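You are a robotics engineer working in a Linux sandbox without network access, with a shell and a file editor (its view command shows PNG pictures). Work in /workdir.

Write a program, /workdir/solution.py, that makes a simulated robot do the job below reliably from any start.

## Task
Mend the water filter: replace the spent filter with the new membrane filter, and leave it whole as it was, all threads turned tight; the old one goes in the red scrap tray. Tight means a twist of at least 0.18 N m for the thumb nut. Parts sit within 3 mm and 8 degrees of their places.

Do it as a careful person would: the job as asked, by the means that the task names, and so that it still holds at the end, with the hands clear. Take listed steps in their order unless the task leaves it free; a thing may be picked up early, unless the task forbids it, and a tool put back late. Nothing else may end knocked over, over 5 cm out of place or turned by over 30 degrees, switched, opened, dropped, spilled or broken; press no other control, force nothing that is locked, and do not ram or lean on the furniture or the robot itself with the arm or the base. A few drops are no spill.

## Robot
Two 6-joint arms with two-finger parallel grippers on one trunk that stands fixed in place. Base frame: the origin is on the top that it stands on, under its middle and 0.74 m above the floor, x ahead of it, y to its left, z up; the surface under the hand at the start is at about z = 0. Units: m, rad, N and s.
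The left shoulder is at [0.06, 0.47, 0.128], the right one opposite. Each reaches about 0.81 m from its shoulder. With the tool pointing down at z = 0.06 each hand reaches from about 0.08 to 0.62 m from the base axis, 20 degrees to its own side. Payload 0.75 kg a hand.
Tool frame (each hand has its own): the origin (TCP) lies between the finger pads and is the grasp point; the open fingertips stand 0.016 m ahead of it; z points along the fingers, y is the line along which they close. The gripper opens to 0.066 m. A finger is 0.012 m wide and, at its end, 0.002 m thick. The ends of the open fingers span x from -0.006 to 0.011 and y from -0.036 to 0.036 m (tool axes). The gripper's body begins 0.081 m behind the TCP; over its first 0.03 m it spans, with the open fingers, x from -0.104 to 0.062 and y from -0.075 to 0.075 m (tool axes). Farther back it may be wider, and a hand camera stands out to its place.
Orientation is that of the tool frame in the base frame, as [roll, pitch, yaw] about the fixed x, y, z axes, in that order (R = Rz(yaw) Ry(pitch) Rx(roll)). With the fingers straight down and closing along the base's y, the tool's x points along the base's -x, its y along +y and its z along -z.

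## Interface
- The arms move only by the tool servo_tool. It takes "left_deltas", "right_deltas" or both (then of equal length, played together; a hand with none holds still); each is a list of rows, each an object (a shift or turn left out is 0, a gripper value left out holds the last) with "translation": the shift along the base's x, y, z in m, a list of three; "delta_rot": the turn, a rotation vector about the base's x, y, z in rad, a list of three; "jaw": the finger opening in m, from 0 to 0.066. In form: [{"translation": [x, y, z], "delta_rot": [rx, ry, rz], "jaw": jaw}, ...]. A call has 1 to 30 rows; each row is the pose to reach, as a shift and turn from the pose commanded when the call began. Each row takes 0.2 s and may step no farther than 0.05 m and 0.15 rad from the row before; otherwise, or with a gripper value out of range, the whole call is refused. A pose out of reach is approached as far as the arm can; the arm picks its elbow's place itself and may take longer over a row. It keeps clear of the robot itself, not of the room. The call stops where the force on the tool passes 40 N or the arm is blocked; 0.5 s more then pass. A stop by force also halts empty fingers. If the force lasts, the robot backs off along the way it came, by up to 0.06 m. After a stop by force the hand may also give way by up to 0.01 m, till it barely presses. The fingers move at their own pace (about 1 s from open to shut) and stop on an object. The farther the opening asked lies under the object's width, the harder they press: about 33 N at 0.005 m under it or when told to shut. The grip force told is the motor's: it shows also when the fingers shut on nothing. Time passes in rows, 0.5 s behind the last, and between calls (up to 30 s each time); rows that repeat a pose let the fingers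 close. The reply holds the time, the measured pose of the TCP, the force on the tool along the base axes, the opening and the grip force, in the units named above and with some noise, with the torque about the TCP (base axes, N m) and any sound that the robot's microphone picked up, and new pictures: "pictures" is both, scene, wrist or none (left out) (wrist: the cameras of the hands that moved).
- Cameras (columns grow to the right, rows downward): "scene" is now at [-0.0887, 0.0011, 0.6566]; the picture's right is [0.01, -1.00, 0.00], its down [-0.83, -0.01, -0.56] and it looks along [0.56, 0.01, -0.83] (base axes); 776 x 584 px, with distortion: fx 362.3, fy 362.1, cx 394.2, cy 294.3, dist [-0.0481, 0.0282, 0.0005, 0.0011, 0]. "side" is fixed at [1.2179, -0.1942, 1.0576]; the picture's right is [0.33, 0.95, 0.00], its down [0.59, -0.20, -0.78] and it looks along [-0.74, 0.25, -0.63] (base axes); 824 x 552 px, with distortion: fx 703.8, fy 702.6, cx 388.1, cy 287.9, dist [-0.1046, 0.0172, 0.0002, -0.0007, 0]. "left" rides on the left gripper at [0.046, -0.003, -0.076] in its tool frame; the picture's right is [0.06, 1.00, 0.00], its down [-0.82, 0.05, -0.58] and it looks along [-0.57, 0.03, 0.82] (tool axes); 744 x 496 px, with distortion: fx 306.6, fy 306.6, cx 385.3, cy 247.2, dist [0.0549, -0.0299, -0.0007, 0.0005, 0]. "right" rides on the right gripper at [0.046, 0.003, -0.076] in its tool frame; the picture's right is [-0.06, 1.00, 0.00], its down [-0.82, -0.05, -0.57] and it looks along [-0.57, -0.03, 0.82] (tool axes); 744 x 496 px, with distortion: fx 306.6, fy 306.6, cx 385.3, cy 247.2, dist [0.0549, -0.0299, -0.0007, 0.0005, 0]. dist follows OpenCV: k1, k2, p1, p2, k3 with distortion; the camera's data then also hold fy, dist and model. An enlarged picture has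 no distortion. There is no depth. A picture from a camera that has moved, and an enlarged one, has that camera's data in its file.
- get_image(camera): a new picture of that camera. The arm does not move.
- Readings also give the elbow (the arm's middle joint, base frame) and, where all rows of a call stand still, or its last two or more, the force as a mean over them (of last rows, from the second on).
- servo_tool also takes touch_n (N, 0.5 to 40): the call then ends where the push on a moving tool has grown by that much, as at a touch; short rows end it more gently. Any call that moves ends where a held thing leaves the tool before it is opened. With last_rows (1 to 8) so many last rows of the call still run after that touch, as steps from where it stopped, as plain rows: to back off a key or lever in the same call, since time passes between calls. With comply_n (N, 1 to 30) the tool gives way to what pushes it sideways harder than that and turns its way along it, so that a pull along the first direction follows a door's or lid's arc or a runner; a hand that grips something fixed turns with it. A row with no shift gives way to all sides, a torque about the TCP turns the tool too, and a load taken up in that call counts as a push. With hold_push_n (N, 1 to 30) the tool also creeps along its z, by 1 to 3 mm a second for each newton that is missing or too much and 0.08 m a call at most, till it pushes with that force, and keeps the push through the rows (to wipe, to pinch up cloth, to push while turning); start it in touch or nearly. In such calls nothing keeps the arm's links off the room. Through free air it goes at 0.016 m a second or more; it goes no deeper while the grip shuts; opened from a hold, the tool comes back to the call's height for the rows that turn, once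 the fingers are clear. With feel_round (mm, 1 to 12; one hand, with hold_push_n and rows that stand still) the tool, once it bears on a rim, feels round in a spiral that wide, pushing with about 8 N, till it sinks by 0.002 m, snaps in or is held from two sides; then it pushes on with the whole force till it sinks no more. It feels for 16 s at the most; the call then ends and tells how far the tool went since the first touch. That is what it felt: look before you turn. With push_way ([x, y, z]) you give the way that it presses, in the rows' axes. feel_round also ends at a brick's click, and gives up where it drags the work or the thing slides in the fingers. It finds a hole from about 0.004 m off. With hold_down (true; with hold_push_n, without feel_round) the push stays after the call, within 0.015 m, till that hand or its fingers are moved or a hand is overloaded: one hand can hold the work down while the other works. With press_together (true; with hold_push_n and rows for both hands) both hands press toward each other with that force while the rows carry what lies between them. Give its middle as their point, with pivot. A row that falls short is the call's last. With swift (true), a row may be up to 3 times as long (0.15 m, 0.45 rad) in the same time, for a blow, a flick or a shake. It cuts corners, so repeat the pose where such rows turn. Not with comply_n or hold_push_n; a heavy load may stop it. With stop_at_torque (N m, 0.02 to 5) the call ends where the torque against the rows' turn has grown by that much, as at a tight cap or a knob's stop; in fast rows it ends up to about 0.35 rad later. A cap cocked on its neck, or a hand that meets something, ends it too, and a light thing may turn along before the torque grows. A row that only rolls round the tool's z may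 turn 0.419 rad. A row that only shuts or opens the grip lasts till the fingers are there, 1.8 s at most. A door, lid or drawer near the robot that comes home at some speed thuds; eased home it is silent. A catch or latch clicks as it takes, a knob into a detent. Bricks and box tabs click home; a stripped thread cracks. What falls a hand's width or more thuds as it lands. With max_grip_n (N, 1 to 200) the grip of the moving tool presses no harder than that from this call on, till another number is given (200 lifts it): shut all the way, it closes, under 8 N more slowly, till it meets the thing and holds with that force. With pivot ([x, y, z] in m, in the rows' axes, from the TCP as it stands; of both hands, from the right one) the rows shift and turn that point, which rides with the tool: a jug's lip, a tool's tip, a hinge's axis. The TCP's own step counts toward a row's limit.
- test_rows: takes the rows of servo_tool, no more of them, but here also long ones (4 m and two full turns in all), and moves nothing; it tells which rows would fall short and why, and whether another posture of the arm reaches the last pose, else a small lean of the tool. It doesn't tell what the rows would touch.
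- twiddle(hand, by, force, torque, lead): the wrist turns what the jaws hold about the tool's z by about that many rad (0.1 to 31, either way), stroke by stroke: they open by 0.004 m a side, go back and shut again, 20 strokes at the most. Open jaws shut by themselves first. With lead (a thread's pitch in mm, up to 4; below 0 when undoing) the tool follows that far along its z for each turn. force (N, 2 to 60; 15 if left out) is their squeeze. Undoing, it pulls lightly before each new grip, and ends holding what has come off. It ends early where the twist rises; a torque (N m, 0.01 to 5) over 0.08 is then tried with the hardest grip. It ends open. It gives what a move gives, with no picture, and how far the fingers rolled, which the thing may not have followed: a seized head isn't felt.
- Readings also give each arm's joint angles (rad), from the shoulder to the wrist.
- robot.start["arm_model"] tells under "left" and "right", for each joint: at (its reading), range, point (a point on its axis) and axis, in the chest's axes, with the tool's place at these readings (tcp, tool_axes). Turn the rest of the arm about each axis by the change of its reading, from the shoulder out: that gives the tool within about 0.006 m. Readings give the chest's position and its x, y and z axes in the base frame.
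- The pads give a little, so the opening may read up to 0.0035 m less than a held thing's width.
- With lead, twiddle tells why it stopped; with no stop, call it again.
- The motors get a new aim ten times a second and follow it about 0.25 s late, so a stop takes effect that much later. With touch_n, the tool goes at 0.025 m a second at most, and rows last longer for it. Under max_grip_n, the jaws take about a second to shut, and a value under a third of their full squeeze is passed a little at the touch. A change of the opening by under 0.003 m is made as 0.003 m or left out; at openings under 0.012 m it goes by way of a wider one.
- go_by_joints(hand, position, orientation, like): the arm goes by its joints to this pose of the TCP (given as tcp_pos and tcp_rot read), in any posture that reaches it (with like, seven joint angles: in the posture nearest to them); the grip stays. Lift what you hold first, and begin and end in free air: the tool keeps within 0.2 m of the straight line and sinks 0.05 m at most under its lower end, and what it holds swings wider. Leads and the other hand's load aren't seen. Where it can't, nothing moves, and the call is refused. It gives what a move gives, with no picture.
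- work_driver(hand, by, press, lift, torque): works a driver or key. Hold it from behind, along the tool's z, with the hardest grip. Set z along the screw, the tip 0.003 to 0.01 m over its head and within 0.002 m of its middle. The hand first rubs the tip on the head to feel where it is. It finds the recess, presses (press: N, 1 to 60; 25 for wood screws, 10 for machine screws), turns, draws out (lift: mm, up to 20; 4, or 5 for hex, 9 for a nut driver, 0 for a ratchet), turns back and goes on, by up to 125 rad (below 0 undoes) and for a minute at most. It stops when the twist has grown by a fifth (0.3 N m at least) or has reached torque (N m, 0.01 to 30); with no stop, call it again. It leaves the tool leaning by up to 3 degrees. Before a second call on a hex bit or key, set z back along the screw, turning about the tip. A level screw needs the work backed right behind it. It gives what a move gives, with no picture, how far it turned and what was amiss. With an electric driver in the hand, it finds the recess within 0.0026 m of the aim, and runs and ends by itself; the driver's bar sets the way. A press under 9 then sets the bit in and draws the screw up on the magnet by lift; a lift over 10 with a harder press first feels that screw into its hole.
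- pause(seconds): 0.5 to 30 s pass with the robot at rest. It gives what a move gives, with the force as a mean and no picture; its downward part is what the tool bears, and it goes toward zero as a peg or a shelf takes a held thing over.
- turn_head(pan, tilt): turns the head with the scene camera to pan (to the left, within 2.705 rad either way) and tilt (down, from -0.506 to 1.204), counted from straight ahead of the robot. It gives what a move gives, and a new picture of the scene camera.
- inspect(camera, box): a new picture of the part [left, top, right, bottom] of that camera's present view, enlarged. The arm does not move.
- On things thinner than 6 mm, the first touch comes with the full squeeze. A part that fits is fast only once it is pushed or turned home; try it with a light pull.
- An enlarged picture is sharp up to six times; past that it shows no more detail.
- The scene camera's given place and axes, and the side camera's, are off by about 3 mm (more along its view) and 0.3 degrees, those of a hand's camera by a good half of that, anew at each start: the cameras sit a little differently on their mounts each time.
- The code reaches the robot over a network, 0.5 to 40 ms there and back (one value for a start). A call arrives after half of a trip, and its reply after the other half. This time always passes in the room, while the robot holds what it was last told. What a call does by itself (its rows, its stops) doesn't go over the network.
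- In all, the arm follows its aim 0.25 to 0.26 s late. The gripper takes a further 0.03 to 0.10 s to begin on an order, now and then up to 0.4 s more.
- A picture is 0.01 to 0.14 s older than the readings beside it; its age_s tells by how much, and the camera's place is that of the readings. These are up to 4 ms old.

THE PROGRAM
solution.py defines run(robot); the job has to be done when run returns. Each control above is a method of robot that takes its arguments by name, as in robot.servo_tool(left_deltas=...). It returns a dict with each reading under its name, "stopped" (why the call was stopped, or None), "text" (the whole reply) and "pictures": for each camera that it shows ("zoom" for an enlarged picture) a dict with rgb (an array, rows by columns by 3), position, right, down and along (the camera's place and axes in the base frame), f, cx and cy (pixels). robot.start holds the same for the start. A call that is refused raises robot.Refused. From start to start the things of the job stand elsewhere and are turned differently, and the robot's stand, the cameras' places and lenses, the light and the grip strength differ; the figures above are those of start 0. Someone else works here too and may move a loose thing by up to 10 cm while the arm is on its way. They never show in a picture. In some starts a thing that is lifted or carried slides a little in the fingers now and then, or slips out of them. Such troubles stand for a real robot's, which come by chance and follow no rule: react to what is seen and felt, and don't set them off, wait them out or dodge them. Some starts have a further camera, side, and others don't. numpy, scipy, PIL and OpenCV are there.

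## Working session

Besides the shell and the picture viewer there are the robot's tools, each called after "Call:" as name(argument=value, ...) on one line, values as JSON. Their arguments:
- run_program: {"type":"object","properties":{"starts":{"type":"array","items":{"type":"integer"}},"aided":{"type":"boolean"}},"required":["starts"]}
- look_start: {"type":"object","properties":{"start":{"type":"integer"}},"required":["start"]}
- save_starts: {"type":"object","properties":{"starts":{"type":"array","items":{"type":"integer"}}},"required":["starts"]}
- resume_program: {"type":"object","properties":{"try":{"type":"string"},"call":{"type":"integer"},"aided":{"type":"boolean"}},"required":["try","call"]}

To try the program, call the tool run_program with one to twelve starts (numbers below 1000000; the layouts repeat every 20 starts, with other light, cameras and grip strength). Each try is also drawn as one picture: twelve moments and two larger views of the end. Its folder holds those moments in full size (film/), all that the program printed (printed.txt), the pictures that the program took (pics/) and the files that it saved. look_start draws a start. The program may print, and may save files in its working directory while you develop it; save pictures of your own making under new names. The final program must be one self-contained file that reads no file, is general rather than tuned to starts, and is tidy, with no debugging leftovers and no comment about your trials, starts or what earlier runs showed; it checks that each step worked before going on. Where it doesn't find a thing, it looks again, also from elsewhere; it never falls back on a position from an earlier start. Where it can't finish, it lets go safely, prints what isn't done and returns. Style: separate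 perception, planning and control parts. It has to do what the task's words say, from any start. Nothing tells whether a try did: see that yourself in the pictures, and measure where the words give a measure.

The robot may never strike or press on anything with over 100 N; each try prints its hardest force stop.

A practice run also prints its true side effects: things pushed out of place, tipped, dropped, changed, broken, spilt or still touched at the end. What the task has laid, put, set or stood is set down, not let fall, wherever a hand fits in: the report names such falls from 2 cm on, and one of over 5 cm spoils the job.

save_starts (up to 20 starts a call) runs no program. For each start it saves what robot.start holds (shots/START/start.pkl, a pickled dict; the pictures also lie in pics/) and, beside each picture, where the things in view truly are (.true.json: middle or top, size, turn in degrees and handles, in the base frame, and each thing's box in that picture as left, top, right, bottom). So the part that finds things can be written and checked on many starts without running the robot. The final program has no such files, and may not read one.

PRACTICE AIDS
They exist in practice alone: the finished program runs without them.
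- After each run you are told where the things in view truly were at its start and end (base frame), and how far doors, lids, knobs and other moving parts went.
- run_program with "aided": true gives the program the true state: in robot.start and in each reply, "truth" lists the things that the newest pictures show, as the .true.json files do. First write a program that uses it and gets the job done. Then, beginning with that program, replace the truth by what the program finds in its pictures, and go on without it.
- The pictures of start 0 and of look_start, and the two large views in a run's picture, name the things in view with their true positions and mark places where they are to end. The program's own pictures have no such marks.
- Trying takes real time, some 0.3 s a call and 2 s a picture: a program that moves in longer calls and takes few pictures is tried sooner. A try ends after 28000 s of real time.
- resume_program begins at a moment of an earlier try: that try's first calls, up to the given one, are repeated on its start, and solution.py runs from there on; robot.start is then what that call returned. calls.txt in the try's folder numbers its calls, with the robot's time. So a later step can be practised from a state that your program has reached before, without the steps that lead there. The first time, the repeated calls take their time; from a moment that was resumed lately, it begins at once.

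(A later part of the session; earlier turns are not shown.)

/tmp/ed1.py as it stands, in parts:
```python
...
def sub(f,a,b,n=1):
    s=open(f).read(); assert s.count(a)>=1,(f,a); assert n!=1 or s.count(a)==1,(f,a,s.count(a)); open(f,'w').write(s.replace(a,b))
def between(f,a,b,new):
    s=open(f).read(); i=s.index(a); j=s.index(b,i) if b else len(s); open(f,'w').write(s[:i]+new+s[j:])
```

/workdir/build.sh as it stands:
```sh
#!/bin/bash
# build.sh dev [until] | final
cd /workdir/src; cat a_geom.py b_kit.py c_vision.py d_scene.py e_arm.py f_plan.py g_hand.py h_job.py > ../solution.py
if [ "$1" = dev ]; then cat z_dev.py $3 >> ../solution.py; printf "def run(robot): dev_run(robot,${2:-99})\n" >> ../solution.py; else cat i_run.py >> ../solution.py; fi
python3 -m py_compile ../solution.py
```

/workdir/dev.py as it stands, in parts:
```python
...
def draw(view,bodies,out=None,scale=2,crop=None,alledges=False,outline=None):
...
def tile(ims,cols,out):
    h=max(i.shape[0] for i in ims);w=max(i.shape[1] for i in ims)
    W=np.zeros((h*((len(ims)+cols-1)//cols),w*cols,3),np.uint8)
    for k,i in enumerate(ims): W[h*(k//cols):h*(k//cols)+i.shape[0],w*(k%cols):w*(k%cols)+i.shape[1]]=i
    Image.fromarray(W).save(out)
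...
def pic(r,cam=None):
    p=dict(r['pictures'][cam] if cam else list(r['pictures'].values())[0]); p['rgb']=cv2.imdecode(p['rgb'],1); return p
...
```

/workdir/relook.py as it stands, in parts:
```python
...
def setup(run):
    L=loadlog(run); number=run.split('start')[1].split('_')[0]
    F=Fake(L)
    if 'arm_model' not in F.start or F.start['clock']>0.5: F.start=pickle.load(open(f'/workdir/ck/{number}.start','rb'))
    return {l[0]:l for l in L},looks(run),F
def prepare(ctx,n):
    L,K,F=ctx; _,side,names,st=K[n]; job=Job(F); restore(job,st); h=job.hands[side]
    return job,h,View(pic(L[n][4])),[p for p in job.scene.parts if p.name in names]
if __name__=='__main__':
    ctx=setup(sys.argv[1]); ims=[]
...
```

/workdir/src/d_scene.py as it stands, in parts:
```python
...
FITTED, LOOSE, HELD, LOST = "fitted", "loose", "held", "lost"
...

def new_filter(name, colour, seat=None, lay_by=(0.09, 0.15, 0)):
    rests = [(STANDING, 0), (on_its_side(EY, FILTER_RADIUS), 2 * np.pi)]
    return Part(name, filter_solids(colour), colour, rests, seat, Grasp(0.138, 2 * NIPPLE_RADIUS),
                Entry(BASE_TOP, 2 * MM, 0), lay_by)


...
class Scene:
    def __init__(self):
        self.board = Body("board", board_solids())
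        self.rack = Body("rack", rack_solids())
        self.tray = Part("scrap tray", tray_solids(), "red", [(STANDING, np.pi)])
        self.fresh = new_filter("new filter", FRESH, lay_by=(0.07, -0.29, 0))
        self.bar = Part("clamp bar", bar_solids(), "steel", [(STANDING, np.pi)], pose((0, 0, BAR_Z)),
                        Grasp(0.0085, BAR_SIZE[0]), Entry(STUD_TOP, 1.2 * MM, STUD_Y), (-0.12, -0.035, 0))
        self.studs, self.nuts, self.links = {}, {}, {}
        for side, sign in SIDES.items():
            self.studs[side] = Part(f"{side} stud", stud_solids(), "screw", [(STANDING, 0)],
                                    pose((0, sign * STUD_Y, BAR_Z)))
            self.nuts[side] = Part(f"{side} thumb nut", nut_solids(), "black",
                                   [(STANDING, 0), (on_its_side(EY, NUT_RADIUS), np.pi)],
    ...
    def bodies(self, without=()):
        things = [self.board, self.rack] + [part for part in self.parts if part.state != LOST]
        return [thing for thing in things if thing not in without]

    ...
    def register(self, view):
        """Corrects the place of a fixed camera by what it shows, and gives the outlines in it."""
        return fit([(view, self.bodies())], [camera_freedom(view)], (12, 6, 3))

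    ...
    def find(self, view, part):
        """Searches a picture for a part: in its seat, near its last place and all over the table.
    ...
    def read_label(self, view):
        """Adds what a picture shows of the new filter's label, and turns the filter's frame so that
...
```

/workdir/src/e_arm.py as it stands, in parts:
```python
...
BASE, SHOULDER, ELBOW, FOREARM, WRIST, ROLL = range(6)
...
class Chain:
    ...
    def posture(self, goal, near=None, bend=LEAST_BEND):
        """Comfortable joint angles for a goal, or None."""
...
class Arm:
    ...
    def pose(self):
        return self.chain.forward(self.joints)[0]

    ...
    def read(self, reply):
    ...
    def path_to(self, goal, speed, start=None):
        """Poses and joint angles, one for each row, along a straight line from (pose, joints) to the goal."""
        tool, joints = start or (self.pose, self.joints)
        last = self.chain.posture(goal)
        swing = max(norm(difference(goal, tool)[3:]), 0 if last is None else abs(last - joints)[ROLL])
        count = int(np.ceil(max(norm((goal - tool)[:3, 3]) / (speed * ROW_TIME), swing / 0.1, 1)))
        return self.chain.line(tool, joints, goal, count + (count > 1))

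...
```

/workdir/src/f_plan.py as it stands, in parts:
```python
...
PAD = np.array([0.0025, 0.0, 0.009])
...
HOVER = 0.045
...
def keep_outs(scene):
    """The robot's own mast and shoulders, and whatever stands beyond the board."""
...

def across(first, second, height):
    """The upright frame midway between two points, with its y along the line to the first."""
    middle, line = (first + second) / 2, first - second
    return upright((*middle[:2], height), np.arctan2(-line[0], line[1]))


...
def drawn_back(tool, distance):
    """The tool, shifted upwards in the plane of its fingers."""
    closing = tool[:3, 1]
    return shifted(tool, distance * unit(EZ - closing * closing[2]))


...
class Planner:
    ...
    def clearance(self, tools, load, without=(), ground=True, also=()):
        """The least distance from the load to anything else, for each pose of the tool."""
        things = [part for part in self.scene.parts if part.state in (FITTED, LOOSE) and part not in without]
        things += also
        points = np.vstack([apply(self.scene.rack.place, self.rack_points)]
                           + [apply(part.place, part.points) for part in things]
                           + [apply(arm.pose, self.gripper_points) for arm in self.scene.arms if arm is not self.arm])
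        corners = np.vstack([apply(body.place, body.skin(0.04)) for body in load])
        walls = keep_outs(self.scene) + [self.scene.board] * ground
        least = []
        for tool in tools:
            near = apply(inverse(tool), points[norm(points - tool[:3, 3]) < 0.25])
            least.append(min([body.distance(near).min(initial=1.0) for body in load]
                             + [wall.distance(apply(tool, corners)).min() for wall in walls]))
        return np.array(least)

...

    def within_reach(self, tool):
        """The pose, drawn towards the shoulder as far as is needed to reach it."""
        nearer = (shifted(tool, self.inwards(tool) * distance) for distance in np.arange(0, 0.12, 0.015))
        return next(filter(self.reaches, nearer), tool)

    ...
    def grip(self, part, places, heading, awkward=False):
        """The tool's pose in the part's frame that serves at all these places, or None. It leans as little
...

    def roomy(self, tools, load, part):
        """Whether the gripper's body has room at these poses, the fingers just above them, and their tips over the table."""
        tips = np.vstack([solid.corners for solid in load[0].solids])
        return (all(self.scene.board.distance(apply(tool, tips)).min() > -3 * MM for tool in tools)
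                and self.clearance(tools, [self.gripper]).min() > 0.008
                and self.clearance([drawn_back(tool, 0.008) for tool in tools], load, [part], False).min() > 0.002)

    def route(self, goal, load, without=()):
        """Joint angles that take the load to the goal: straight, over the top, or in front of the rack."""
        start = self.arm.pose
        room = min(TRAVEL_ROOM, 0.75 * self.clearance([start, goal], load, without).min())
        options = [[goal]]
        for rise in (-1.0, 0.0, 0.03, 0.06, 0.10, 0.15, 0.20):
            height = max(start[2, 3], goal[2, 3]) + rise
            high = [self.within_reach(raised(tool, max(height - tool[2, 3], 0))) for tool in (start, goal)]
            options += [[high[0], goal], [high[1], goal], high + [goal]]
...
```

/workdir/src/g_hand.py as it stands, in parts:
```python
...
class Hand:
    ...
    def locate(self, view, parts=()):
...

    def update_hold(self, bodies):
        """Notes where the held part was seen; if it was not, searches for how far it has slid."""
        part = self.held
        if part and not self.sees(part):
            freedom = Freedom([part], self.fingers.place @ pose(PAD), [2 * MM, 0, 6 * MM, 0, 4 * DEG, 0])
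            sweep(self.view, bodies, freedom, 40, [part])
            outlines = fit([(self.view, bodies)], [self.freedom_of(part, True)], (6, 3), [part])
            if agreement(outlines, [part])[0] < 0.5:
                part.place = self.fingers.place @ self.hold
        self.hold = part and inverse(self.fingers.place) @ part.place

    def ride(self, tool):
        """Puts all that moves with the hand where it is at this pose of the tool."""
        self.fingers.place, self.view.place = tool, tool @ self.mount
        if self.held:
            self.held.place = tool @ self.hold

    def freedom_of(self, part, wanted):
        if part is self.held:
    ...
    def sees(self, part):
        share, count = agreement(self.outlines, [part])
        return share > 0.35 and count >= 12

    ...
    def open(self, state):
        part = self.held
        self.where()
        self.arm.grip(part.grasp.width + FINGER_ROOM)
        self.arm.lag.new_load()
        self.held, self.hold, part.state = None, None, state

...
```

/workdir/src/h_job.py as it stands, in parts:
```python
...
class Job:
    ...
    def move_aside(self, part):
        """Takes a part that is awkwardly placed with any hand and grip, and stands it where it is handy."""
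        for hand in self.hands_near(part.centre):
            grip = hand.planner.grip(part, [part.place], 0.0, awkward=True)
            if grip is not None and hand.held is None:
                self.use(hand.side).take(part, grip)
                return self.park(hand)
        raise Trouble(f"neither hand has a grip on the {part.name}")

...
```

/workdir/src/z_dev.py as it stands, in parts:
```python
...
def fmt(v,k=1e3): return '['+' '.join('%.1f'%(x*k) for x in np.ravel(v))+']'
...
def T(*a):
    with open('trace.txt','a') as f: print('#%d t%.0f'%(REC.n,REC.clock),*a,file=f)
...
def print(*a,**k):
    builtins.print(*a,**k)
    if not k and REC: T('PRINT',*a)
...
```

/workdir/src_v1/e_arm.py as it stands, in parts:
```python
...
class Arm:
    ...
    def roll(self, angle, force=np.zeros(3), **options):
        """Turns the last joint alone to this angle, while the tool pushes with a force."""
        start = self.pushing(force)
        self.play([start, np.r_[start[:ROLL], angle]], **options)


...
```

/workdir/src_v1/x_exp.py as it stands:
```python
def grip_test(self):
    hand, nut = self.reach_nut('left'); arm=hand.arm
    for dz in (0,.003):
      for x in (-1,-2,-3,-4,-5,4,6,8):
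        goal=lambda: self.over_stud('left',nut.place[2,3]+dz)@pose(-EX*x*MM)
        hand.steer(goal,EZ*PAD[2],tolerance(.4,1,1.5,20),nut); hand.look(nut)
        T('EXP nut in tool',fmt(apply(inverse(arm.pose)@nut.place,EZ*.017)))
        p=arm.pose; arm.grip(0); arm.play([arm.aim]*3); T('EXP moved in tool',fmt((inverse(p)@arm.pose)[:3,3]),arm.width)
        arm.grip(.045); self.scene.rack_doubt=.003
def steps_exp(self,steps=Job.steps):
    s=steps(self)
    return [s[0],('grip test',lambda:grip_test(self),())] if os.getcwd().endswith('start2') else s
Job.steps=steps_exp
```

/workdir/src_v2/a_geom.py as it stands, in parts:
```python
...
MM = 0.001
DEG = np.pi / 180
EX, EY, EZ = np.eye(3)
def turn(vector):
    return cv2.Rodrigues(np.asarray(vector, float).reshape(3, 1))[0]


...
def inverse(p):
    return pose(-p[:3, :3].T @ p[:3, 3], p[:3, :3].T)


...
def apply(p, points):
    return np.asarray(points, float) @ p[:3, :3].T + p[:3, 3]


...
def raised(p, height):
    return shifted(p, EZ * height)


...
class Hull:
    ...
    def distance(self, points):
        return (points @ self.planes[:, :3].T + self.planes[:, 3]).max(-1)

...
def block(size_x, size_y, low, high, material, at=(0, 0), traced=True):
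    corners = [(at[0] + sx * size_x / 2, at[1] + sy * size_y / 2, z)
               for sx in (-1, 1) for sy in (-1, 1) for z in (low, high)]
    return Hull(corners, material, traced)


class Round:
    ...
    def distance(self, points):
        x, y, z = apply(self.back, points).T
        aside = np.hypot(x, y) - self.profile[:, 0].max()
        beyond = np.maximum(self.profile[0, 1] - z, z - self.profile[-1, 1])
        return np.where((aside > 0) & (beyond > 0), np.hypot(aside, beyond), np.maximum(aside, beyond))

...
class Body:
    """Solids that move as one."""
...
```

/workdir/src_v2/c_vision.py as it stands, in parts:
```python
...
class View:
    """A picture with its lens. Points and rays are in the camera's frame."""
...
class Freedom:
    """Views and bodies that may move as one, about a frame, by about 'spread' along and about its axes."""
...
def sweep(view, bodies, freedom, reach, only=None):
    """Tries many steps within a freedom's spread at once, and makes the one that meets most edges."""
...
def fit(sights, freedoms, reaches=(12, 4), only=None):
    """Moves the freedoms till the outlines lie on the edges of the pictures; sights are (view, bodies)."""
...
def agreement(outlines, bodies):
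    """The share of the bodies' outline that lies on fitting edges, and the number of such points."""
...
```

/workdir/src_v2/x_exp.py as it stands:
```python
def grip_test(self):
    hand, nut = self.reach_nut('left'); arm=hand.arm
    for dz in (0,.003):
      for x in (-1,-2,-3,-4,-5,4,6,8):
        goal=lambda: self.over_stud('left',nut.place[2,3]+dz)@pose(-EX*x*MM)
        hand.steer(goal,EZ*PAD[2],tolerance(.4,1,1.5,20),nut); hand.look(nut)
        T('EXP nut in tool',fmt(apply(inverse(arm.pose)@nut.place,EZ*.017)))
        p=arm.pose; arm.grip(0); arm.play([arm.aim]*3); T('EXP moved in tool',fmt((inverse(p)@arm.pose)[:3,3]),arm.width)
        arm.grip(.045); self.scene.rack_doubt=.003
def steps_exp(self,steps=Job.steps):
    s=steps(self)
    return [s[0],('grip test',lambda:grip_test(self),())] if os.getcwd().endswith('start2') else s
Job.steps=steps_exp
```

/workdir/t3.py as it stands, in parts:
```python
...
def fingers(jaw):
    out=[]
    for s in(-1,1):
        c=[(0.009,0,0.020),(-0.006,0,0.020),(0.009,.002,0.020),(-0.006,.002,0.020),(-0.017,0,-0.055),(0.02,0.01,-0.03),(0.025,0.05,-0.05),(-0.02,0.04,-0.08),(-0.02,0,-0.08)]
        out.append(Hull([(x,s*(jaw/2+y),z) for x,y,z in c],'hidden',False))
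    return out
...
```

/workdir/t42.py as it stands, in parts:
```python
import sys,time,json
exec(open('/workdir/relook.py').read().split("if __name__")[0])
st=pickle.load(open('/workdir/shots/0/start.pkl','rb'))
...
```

```bash
cd /workdir; for s in 1000 3006; do echo "=== $s"; grep -v " push \| settle " runs/010_start$s/trace.txt | sed -n '/LAID/,$p' | cut -c1-200 | head -48; done
```

```text
=== 1000
#31 t39 LAID right pipe link
#31 t39 ===== fit
#31 t39 PRINT While trying to fit: the right hand has no free way to [ 0.185 -0.206  0.096].
#32 t42 r move [-193.2 -200.6 101.9] miss [-0.9 1.0 1.5][0.4 -0.0 -0.1]
#33 t47 r go [-79.7 -367.1 301.4] miss [0.2 1.0 -1.4][0.3 0.1 -0.0] q [ 0.55 -0.48  1.78 -0.08  1.81  0.5 ] lean 0
#34 t47    recovered
#35 t53 r go [-133.7 -200.9 96.8] miss [-0.8 -0.3 -0.6][-0.1 -0.0 -0.2] q [ 1.22 -0.13  2.18 -0.16  1.03  2.78] lean 5
#36 t53 r look True 0.63/287 corr [0.3 0.6 -0.1][-0.0 -0.0 -0.0] | right pipe link err[-3.9 -0.4 8.4] z22.3 tilt 44.9/0 yaw 0.4/1 0.21/41;
#37 t53 r look True 0.64/287 corr [0.0 0.0 -0.0][0.0 -0.0 0.0] | right pipe link err[-3.9 -0.5 8.4] z22.3 tilt 44.9/0 yaw 0.5/1 0.23/43;
#37 t53 PRINT While trying to fit: the right pipe link is not seen in its place.
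#38 t55 r move [-139.1 -202.8 141.2] miss [1.3 1.8 0.4][0.3 -0.1 -0.2]
#39 t60 r go [-79.7 -365.7 299.8] miss [-0.1 0.1 0.2][0.1 0.3 0.3] q [ 0.55 -0.48  1.79 -0.07  1.8   0.51] lean 0
#42 t60    find True loose right pipe link:-
#42 t60    recovered
#43 t72 r go [-115.7 -195.4 81.0] miss [-0.5 -0.1 -0.2][-0.1 -0.1 -0.1] q [ 1.15  0.01  2.08 -0.11  1.1  -0.47] lean 5
#44 t72 r look True 0.87/361 corr [-0.1 -0.0 -0.6][0.0 0.0 -0.0] | right pipe link err[-0.5 -0.5 0.0] z9.0 tilt 0.0/0 yaw 0.6/1 0.98/133;
#45 t73 r move [-117.2 -196.9 64.9] miss [-0.4 -0.7 -2.1][-0.2 -0.1 0.1]
#46 t73 r look True 0.88/359 corr [0.3 0.1 0.0][0.0 -0.0 0.1] | right pipe link err[-0.5 -0.3 0.0] z9.0 tilt 0.0/0 yaw 0.5/1 0.98/149;
#47 t75 r move [-117.0 -196.4 36.4] miss [-0.6 -1.1 -0.7][-0.1 0.1 0.2]
#52 t80 r grip (0,) moved [0.5 -0.2 -0.0][-0.1 -0.1 0.0] w 0.0112
#53 t82 r move [-117.5 -196.3 78.0] miss [0.6 -0.5 1.9][0.2 -0.3 0.0]
#54 t82 r look True 0.93/172 corr [-0.2 0.6 -0.2][0.0 0.0 0.0] | right pipe link err[-0.7 -0.4 -0.9] z52.1 tilt 0.5/2 yaw 0.7/1 1.00/105; hold [0.2 0.1 -0.1][-0.1 0.1 -0.2]
#55 t86 r go [-0.4 -60.0 220.8] miss [0.4 0.4 1.9][0.2 0.1 0.1] q [ 1.06  0.54  0.81 -0.12  1.83 -0.57] lean 5
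#56 t86 r look True 0.94/399 corr [0.2 0.6 0.1][0.1 0.1 0.0] | spent filter err[0.5 1.4 -0.5] z23.0 tilt 0.0/0 yaw -0.0/0 0.00/0; green filter err[0.4 0.4 -0.5] z23.0 tilt 0.0/0 yaw -0.0/0 0.60/9; rig
#57 t87 r move [0.1 -59.9 198.6] miss [-0.5 -0.5 3.1][0.5 -0.2 0.3]
#58 t87 r look True 0.92/438 corr [-0.1 0.2 0.1][0.0 0.0 0.0] | spent filter err[0.4 1.2 -0.5] z23.0 tilt 0.0/0 yaw -0.0/0 0.00/0; green filter err[0.3 0.1 -0.5] z23.0 tilt 0.0/0 yaw -0.0/0 0.79/15; r
#69 t97 r look True 0.91/438 corr [0.1 0.3 -0.1][-0.0 -0.0 0.0] | right pipe link err[0.8 -0.3 0.1] z162.1 tilt 2.2/3 yaw -0.1/0 0.92/92; hold [0.2 0.2 -0.1][-0.1 0.2 -0.0]
#73 t102      !! servo_tool None snap
#74 t102 r look True 0.89/433 corr [0.1 0.1 -0.1][-0.0 -0.0 0.0] | right pipe link err[0.2 -0.7 -0.9] z157.1 tilt 3.1/0 yaw -0.5/0 0.65/66; hold [0.1 0.1 -0.0][-0.1 -0.5 0.0]
#76 t104 r grip (0.031,) moved [0.5 0.9 -0.3][0.1 -0.1 0.0] w 0.0309
#77 t105 r move [2.7 -58.1 227.2] miss [-0.8 -0.8 0.2][0.2 -0.1 0.1]
#78 t105 r look True 0.89/785 corr [-0.2 -0.2 0.1][0.1 0.0 -0.0] | right pipe link err[0.2 -0.7 0.1] z158.1 tilt 0.0/0 yaw -0.5/0 0.90/124;
#78 t105 ===== clear
#79 t110 r go [-80.6 -367.2 301.6] miss [0.7 1.1 -1.6][-0.3 0.8 -0.1] q [ 0.55 -0.49  1.79 -0.07  1.8   0.5 ] lean 1
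=== 3006
#29 t32 LAID new filter
#30 t34 r go [-82.8 -362.1 299.4] miss [0.6 -2.5 0.6][-0.3 -0.5 -0.5] q [ 0.53 -0.45  1.78 -0.03  1.85  0.49] lean 1
#30 t34 ===== stand
#32 t34    find True loose new filter:-
#32 t34    label +-0 new filter:-
#33 t45 r go [-103.4 -293.4 79.8] miss [0.7 0.7 0.5][0.2 -0.1 0.3] q [ 0.28 -0.16  2.47  0.71  1.19 -1.43] lean 41
#34 t45 r look True 0.82/462 corr [-1.2 0.5 0.4][0.1 0.0 -0.0] | new filter err[-0.5 0.4 0.0] z33.0 tilt 90.0/90 yaw 6.3/81 0.81/140;
#35 t46 r move [-107.3 -291.6 70.4] miss [-0.6 -0.1 0.4][0.2 -0.2 0.3]
#36 t46 r look True 0.87/461 corr [-0.2 -0.2 -0.0][0.0 0.0 0.0] | new filter err[-0.5 0.4 0.0] z33.0 tilt 90.0/90 yaw 6.3/81 0.79/126;
#37 t48 r move [-123.7 -289.2 39.8] miss [-0.5 0.3 1.2][0.1 -0.1 0.4]
#39 t49 r grip (0,) moved [-0.3 0.2 -0.4][-0.1 -0.0 0.1] w 0.0151
#40 t51 r move [-124.9 -289.6 80.8] miss [0.8 0.6 3.5][0.4 -0.4 0.2]
#41 t51 r look True 0.81/206 corr [-0.0 -0.1 0.1][0.0 -0.0 0.0] | new filter err[9.7 3.5 19.6] z72.9 tilt 89.5/71 yaw 5.8/30 0.03/2; hold [0.0 0.0 -0.0][-0.0 0.0 0.0]
#43 t64 r go [69.1 -298.8 191.1] miss [-0.0 -0.0 3.3][0.2 -0.1 -0.1] q [0.01 0.02 2.02 1.04 1.37 1.15] lean 60
#44 t64 r look True 0.91/473 corr [0.4 0.0 0.6][0.1 0.1 -0.0] | new filter err[0.3 -32.3 -9.2] z51.3 tilt 0.2/32 yaw -135.1/227 0.02/1; hold [-0.0 -0.0 0.0][0.0 0.0 0.0]
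#45 t66 r move [69.3 -298.4 153.0] miss [-0.4 -0.5 0.4][0.5 0.0 -0.4]
#46 t66 r look True 0.95/454 corr [0.1 0.0 0.2][0.0 0.0 -0.0] | new filter err[0.5 -32.3 -8.8] z12.7 tilt 0.5/31 yaw -134.8/227 0.02/1; hold [-0.0 -0.0 0.0][0.0 0.0 0.0]
#51 t71 r grip (0.032,) moved [0.2 -0.1 -0.0][-0.0 0.0 -0.1] w 0.032
#52 t73 r move [67.1 -306.7 186.4] miss [-0.4 -0.6 -0.3][-0.2 0.0 -0.0]
#53 t73 r look True 0.73/487 corr [-0.1 -0.0 0.2][0.1 0.1 0.1] | new filter err[-15.4 13.8 50.5] z9.0 tilt 0.0/90 yaw -133.7/-80 0.02/3;
#54 t79 r go [37.8 -274.0 218.1] miss [2.1 -1.3 -0.1][-0.2 0.2 -0.3] q [ 0.58  0.    1.61 -0.04  1.55  1.5 ] lean 0
#55 t79 r look True 0.79/346 corr [0.1 -0.3 0.4][-0.0 -0.0 0.0] | new filter err[-14.8 15.8 50.5] z9.0 tilt 0.0/90 yaw -133.7/-80 0.13/13;
#56 t79 r look True 0.80/345 corr [0.0 -0.0 0.0][0.0 -0.0 -0.0] | new filter err[-13.3 16.0 50.5] z9.0 tilt 0.0/90 yaw -133.7/-80 0.11/11;
#56 t79 PRINT While trying to stand: the new filter is not seen in its place.
#57 t80 r move [38.4 -273.3 262.7] miss [-0.5 -1.1 0.7][-0.2 -0.3 -0.2]
#58 t84 r go [-83.4 -365.7 299.9] miss [0.8 0.8 0.1][0.0 -0.3 0.0] q [ 0.52 -0.46  1.78 -0.04  1.85  0.49] lean 0
#61 t84    find True loose new filter:-
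#61 t84    label +-0 new filter:-
#61 t84    recovered
#61 t84 PRINT While trying to stand: the right hand has no free way to [ 0.436 -0.391  0.062].
#62 t84    recovered
#62 t84 PRINT While trying to stand: the right hand has no free way to [ 0.436 -0.391  0.062].
#63 t84    recovered
#63 t84 PRINT While trying to stand: the right hand has no free way to [ 0.436 -0.391  0.062].
#64 t84    recovered
#64 t84 PRINT While trying to stand: the right hand has no free way to [ 0.436 -0.391  0.062].
#65 t84    recovered
#65 t84 PRINT While trying to stand: the right hand has no free way to [ 0.436 -0.391  0.062].
#65 t84 ===== clear
```

View /workdir/runs/010_start3006/film.png

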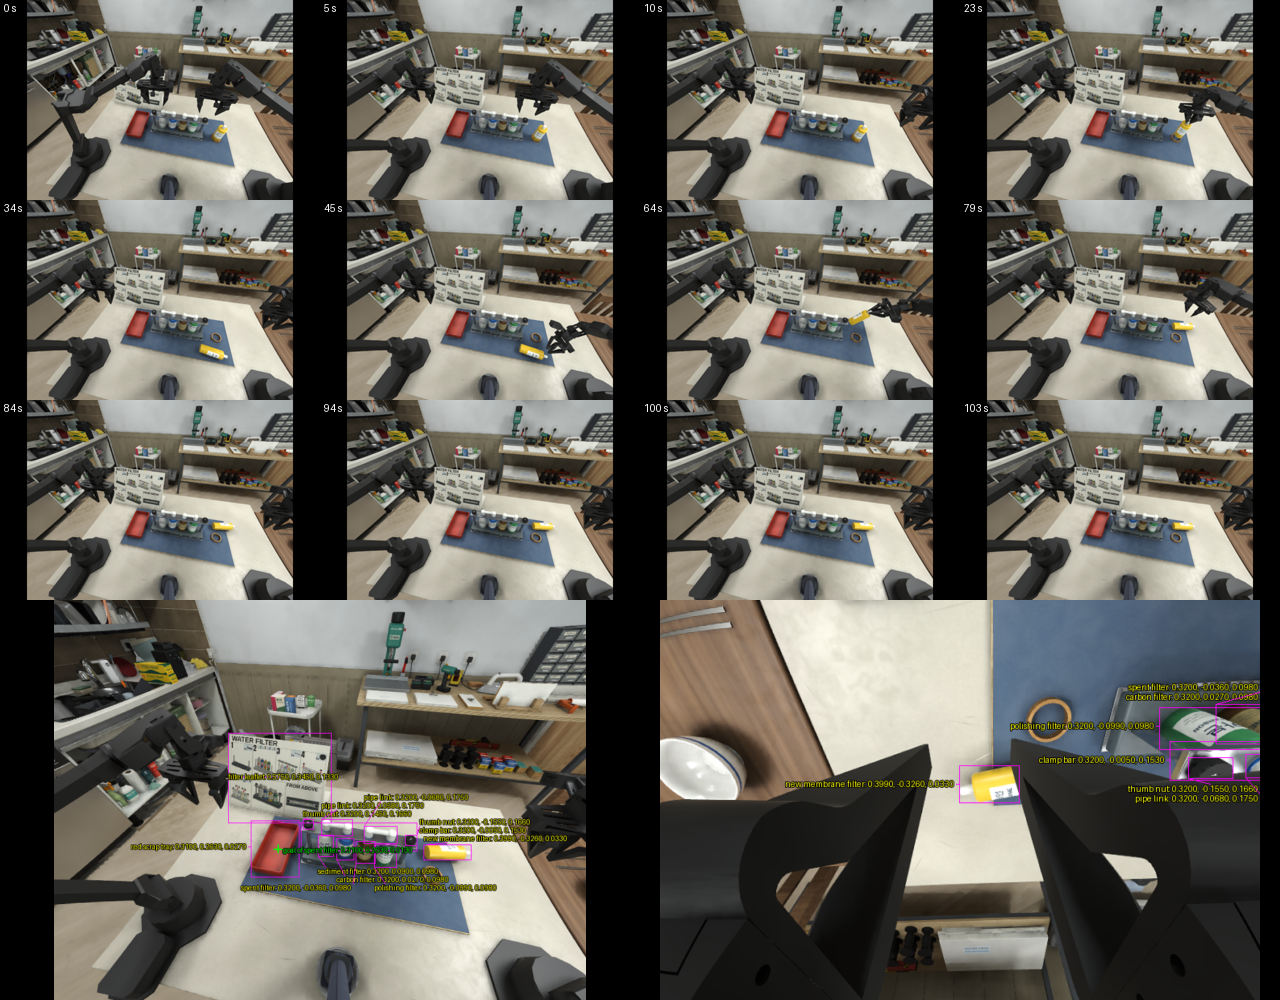

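```bash
cd /workdir; export OMP_NUM_THREADS=1; cat > t43.py <<'EOF'
import sys,time
exec(open('/workdir/relook.py').read().split("if __name__")[0])
ctx=setup('010_start3006'); L,K,F=ctx
job,h,view,parts=prepare(ctx,56); S=job.scene
for x in job.hands.values(): x.arm.joints=x.arm.chain.posture(x.home)
z=View(pic(L[61][4],'zoom')); v=View(pic(L[60][4],'scene')); S.register(v); z.place=v.place; S.fresh.state=LOST
print(S.find(z,S.fresh),S.fresh.place.round(3)); S.read_label(z)
P=h.planner; g=P.grip(S.fresh,[S.fresh.place],0.0,True); goal=drawn_back(S.fresh.place@g,HOVER); print(goal.round(3))
load=h.load(0.032); print('clear',P.clearance([h.arm.pose,goal,S.fresh.place@g],load),'posture',h.arm.chain.posture(goal),h.arm.joints,h.arm.chain.limits.T)
for r in (0,.05,.1,.2):
    t=raised(goal,r); line=h.arm.path_to(t,0.13); print(r,h.arm.chain.posture(t),line and P.clearance([a for a,_ in line],load).min())
EOF
python3 t43.py; python3 - <<'EOF'
import glob,re,collections
C=collections.defaultdict(list)
for f in glob.glob('/workdir/runs/009_start*/trace.txt'):
    for l in open(f):
        if ' look ' in l and 'hold [' in l:
            m=re.findall(r'([a-z ]+?)(?::-| err).*? ([0-9.]+)/([0-9]+);',l.split('|')[1])[-1]; C[m[0].split()[-1]].append((float(m[1]),int(m[2])))
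import numpy as np
for k,v in C.items(): v=np.array(v); print(k,len(v),np.percentile(v,[0,5,50],axis=0).T.round(2).tolist(),((v[:,0]<=.35)|(v[:,1]<12)).sum())
EOF
```

```text
True [[ 0.    0.99  0.16  0.39]
 [-0.    0.16 -0.99 -0.25]
 [-1.    0.    0.    0.03]
 [ 0.    0.    0.    1.  ]]
[[ 0.64  0.74  0.18  0.44]
 [-0.4   0.12  0.91 -0.39]
 [ 0.65 -0.66  0.38  0.06]
 [ 0.    0.    0.    1.  ]]
clear [ 0.12 -0.02  0.01] posture [-0.27  0.88  1.97  1.57  1.97  1.1 ] [ 0.53 -0.46  1.78 -0.04  1.84  0.5 ] [[-3.05 -1.82  0.03 -3.05 -1.83 -3.05]
 [ 3.05  1.22  3.11  3.05  2.2   3.05]]
0 [-0.27  0.88  1.97  1.57  1.97  1.1 ] -0.08330592505515239
0.05 [-0.27  0.72  2.04  1.61  1.97  1.2 ] -0.08232443023394592
0.1 [-0.27  0.56  2.07  1.66  1.96  1.32] None
0.2 [-0.27  0.29  2.06  1.76  1.9   1.62] None
link 148 [[0.25, 0.62, 0.9], [21.0, 59.0, 79.5]] 1
nut 128 [[0.12, 0.68, 0.8], [8.0, 44.35, 56.0]] 1
bar 99 [[0.78, 0.84, 0.93], [236.0, 270.9, 409.0]] 0
filter 82 [[0.5, 0.62, 0.76], [52.0, 64.05, 81.0]] 0
```

```bash
cd /workdir; export OMP_NUM_THREADS=1; cat > /tmp/e5.py <<'EOF'
exec(open('/tmp/ed1.py').read())
F='src/f_plan.py'
sub(F,'''def across(first''','''def ground_of(scene):
    """The table, with the board on it."""
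    return Body("ground", [block(3, 3, -0.1, 0, "hidden", traced=False), *scene.board.solids], scene.board.place)


def across(first''')
sub(F,'walls = keep_outs(self.scene) + [self.scene.board] * ground','walls = keep_outs(self.scene) + [ground_of(self.scene)] * ground')
between(F,'    def roomy(self','    def route(self','''    def roomy(self, tools, load, part):
        """Whether the gripper's body has room at these poses and above them, and the fingers just above them."""
        corners = np.vstack([solid.corners for solid in load[0].solids])
        return (ground_of(self.scene).distance(np.vstack([apply(tool, corners) for tool in tools])).min() > -3 * MM
                and self.clearance(tools + [drawn_back(tool, HOVER) for tool in tools], [self.gripper]).min() > 0.008
                and self.clearance([drawn_back(tool, 0.008) for tool in tools], load, [part], False).min() > 0.002)

''')
sub(F,'''    def within_reach(self''','''    def outward_heading(self, point):
        """The heading at which the wrist need not roll."""
        return float(np.arctan2(*(point - self.arm.chain.points[BASE])[1::-1]))

    def within_reach(self''')
H='src/h_job.py'
sub(H,'hand.planner.grip(part, [part.place], 0.0, awkward=True)','hand.planner.grip(part, [part.place], hand.planner.outward_heading(part.centre), awkward=True)')
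D='src/d_scene.py'
sub(D,'lay_by=(0.09, 0.15, 0)','lay_by=(-0.08, 0.17, 0)'); sub(D,'lay_by=(0.07, -0.29, 0)','lay_by=(-0.065, -0.30, 0)')
G='src/g_hand.py'
between(G,'    def update_hold','    def ride','''    def update_hold(self, bodies):
        """Notes where the held part was seen; if it was not, searches for how far it has slid and swung."""
        part = self.held
        if part and not self.sees(part):
            pads, expected = self.fingers.place @ pose(PAD), self.fingers.place @ self.hold
            best = (0.5, expected)
            for swing in sorted(np.arange(-48, 50, 8) * DEG, key=abs):
                part.place = pads @ pose(rotation=turn(EY * swing)) @ inverse(pads) @ expected
                sweep(self.view, bodies, Freedom([part], pads, [2 * MM, 0, 6 * MM, 0, 4 * DEG, 0]), 40, [part])
                share, count = agreement(fit([(self.view, bodies)], [self.freedom_of(part, True)], (6, 3), [part]), [part])
                if count >= 25 and share - 0.1 * (swing != 0) > best[0]:
                    best = (share, part.place)
                if best[0] > 0.7:
                    break
            part.place = best[1]
        self.hold = part and inverse(self.fingers.place) @ part.place

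''')
EOF
python3 /tmp/e5.py; python3 t43.py;  cat > t44.py <<'EOF'
import sys,time
exec(open('/workdir/relook.py').read().split("if __name__")[0])
ims=[]
for run,ns in (('010_start3006',(41,44,46)),('010_start3000',None)):
    ctx=setup(run)
    ns=ns or [n for n,l in ctx[1].items() if l[3]['right']['held'] and n>30][:3]
    for n in ns:
        job,h,view,parts=prepare(ctx,n); t=time.time(); ok=h.locate(view,parts); p=h.held
        tr=[t for t in ctx[0][n][4]['truth'] if t['name']=='new membrane filter'][0]
        print(run,n,ok,'tilt %.1f true %s'%(p.tilt/DEG,tr['tilt']),fmt(p.centre-tr['centre']),'%.1fs'%(time.time()-t))
        ims.append(draw(view,job.scene.bodies()+[h.fingers],scale=1))
tile([i[::2,::2] if isinstance(i,np.ndarray) else i.resize((372,248)) for i in ims],3,'/workdir/v/a.png')
EOF
python3 t44.py
```

```text
True [[ 0.    0.99  0.16  0.39]
 [-0.    0.16 -0.99 -0.25]
 [-1.    0.    0.    0.03]
 [ 0.    0.    0.    1.  ]]
010_start3006 41 True tilt 71.3 true 71 [0.9 0.2 -0.0] 0.2s
010_start3006 44 True tilt 31.5 true 32 [2.1 -1.0 -0.0] 0.2s
010_start3006 46 True tilt 30.8 true 31 [2.1 -1.7 0.6] 0.2s
010_start3000 43 True tilt 89.5 true 89 [-0.8 -0.5 -0.1] 0.1s
010_start3000 47 True tilt 0.3 true 0 [0.6 1.8 -0.1] 0.1s
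010_start3000 49 True tilt 0.4 true 0 [0.5 2.2 0.2] 0.1sTraceback (most recent call last):
  File "/workdir/t43.py", line 8, in <module>
    P=h.planner; g=P.grip(S.fresh,[S.fresh.place],0.0,True); goal=drawn_back(S.fresh.place@g,HOVER); print(goal.round(3))
                                                                             ~~~~~~~~~~~~~^~
ValueError: matmul: Input operand 1 does not have enough dimensions (has 0, gufunc core with signature (n?,k),(k,m?)->(n?,m?) requires 1)
```

```bash
cd /workdir; export OMP_NUM_THREADS=1; ./build.sh dev 99 x_exp.py; (python3 mock.py 0 4 9 2>&1 | grep -v "is tight\|^calls" & python3 mock.py 1 13 18 2>&1 | grep -v "is tight\|^calls"; wait) | tr -d "',"
```

```text
1 pictures 159 min elbow 0.58 leans [10 10]
13 pictures 159 min elbow 0.62 leans [10 10]
18 pictures 159 min elbow 0.58 leans [5 5 20 20 5 5]
0 pictures 159 min elbow 0.67 leans [10 10 15 15 10 10]
4 pictures 159 min elbow 0.52 leans [10 10 30 30 10 10]
9 pictures 159 min elbow 0.70 leans [10 10 15 15 10 10]
```

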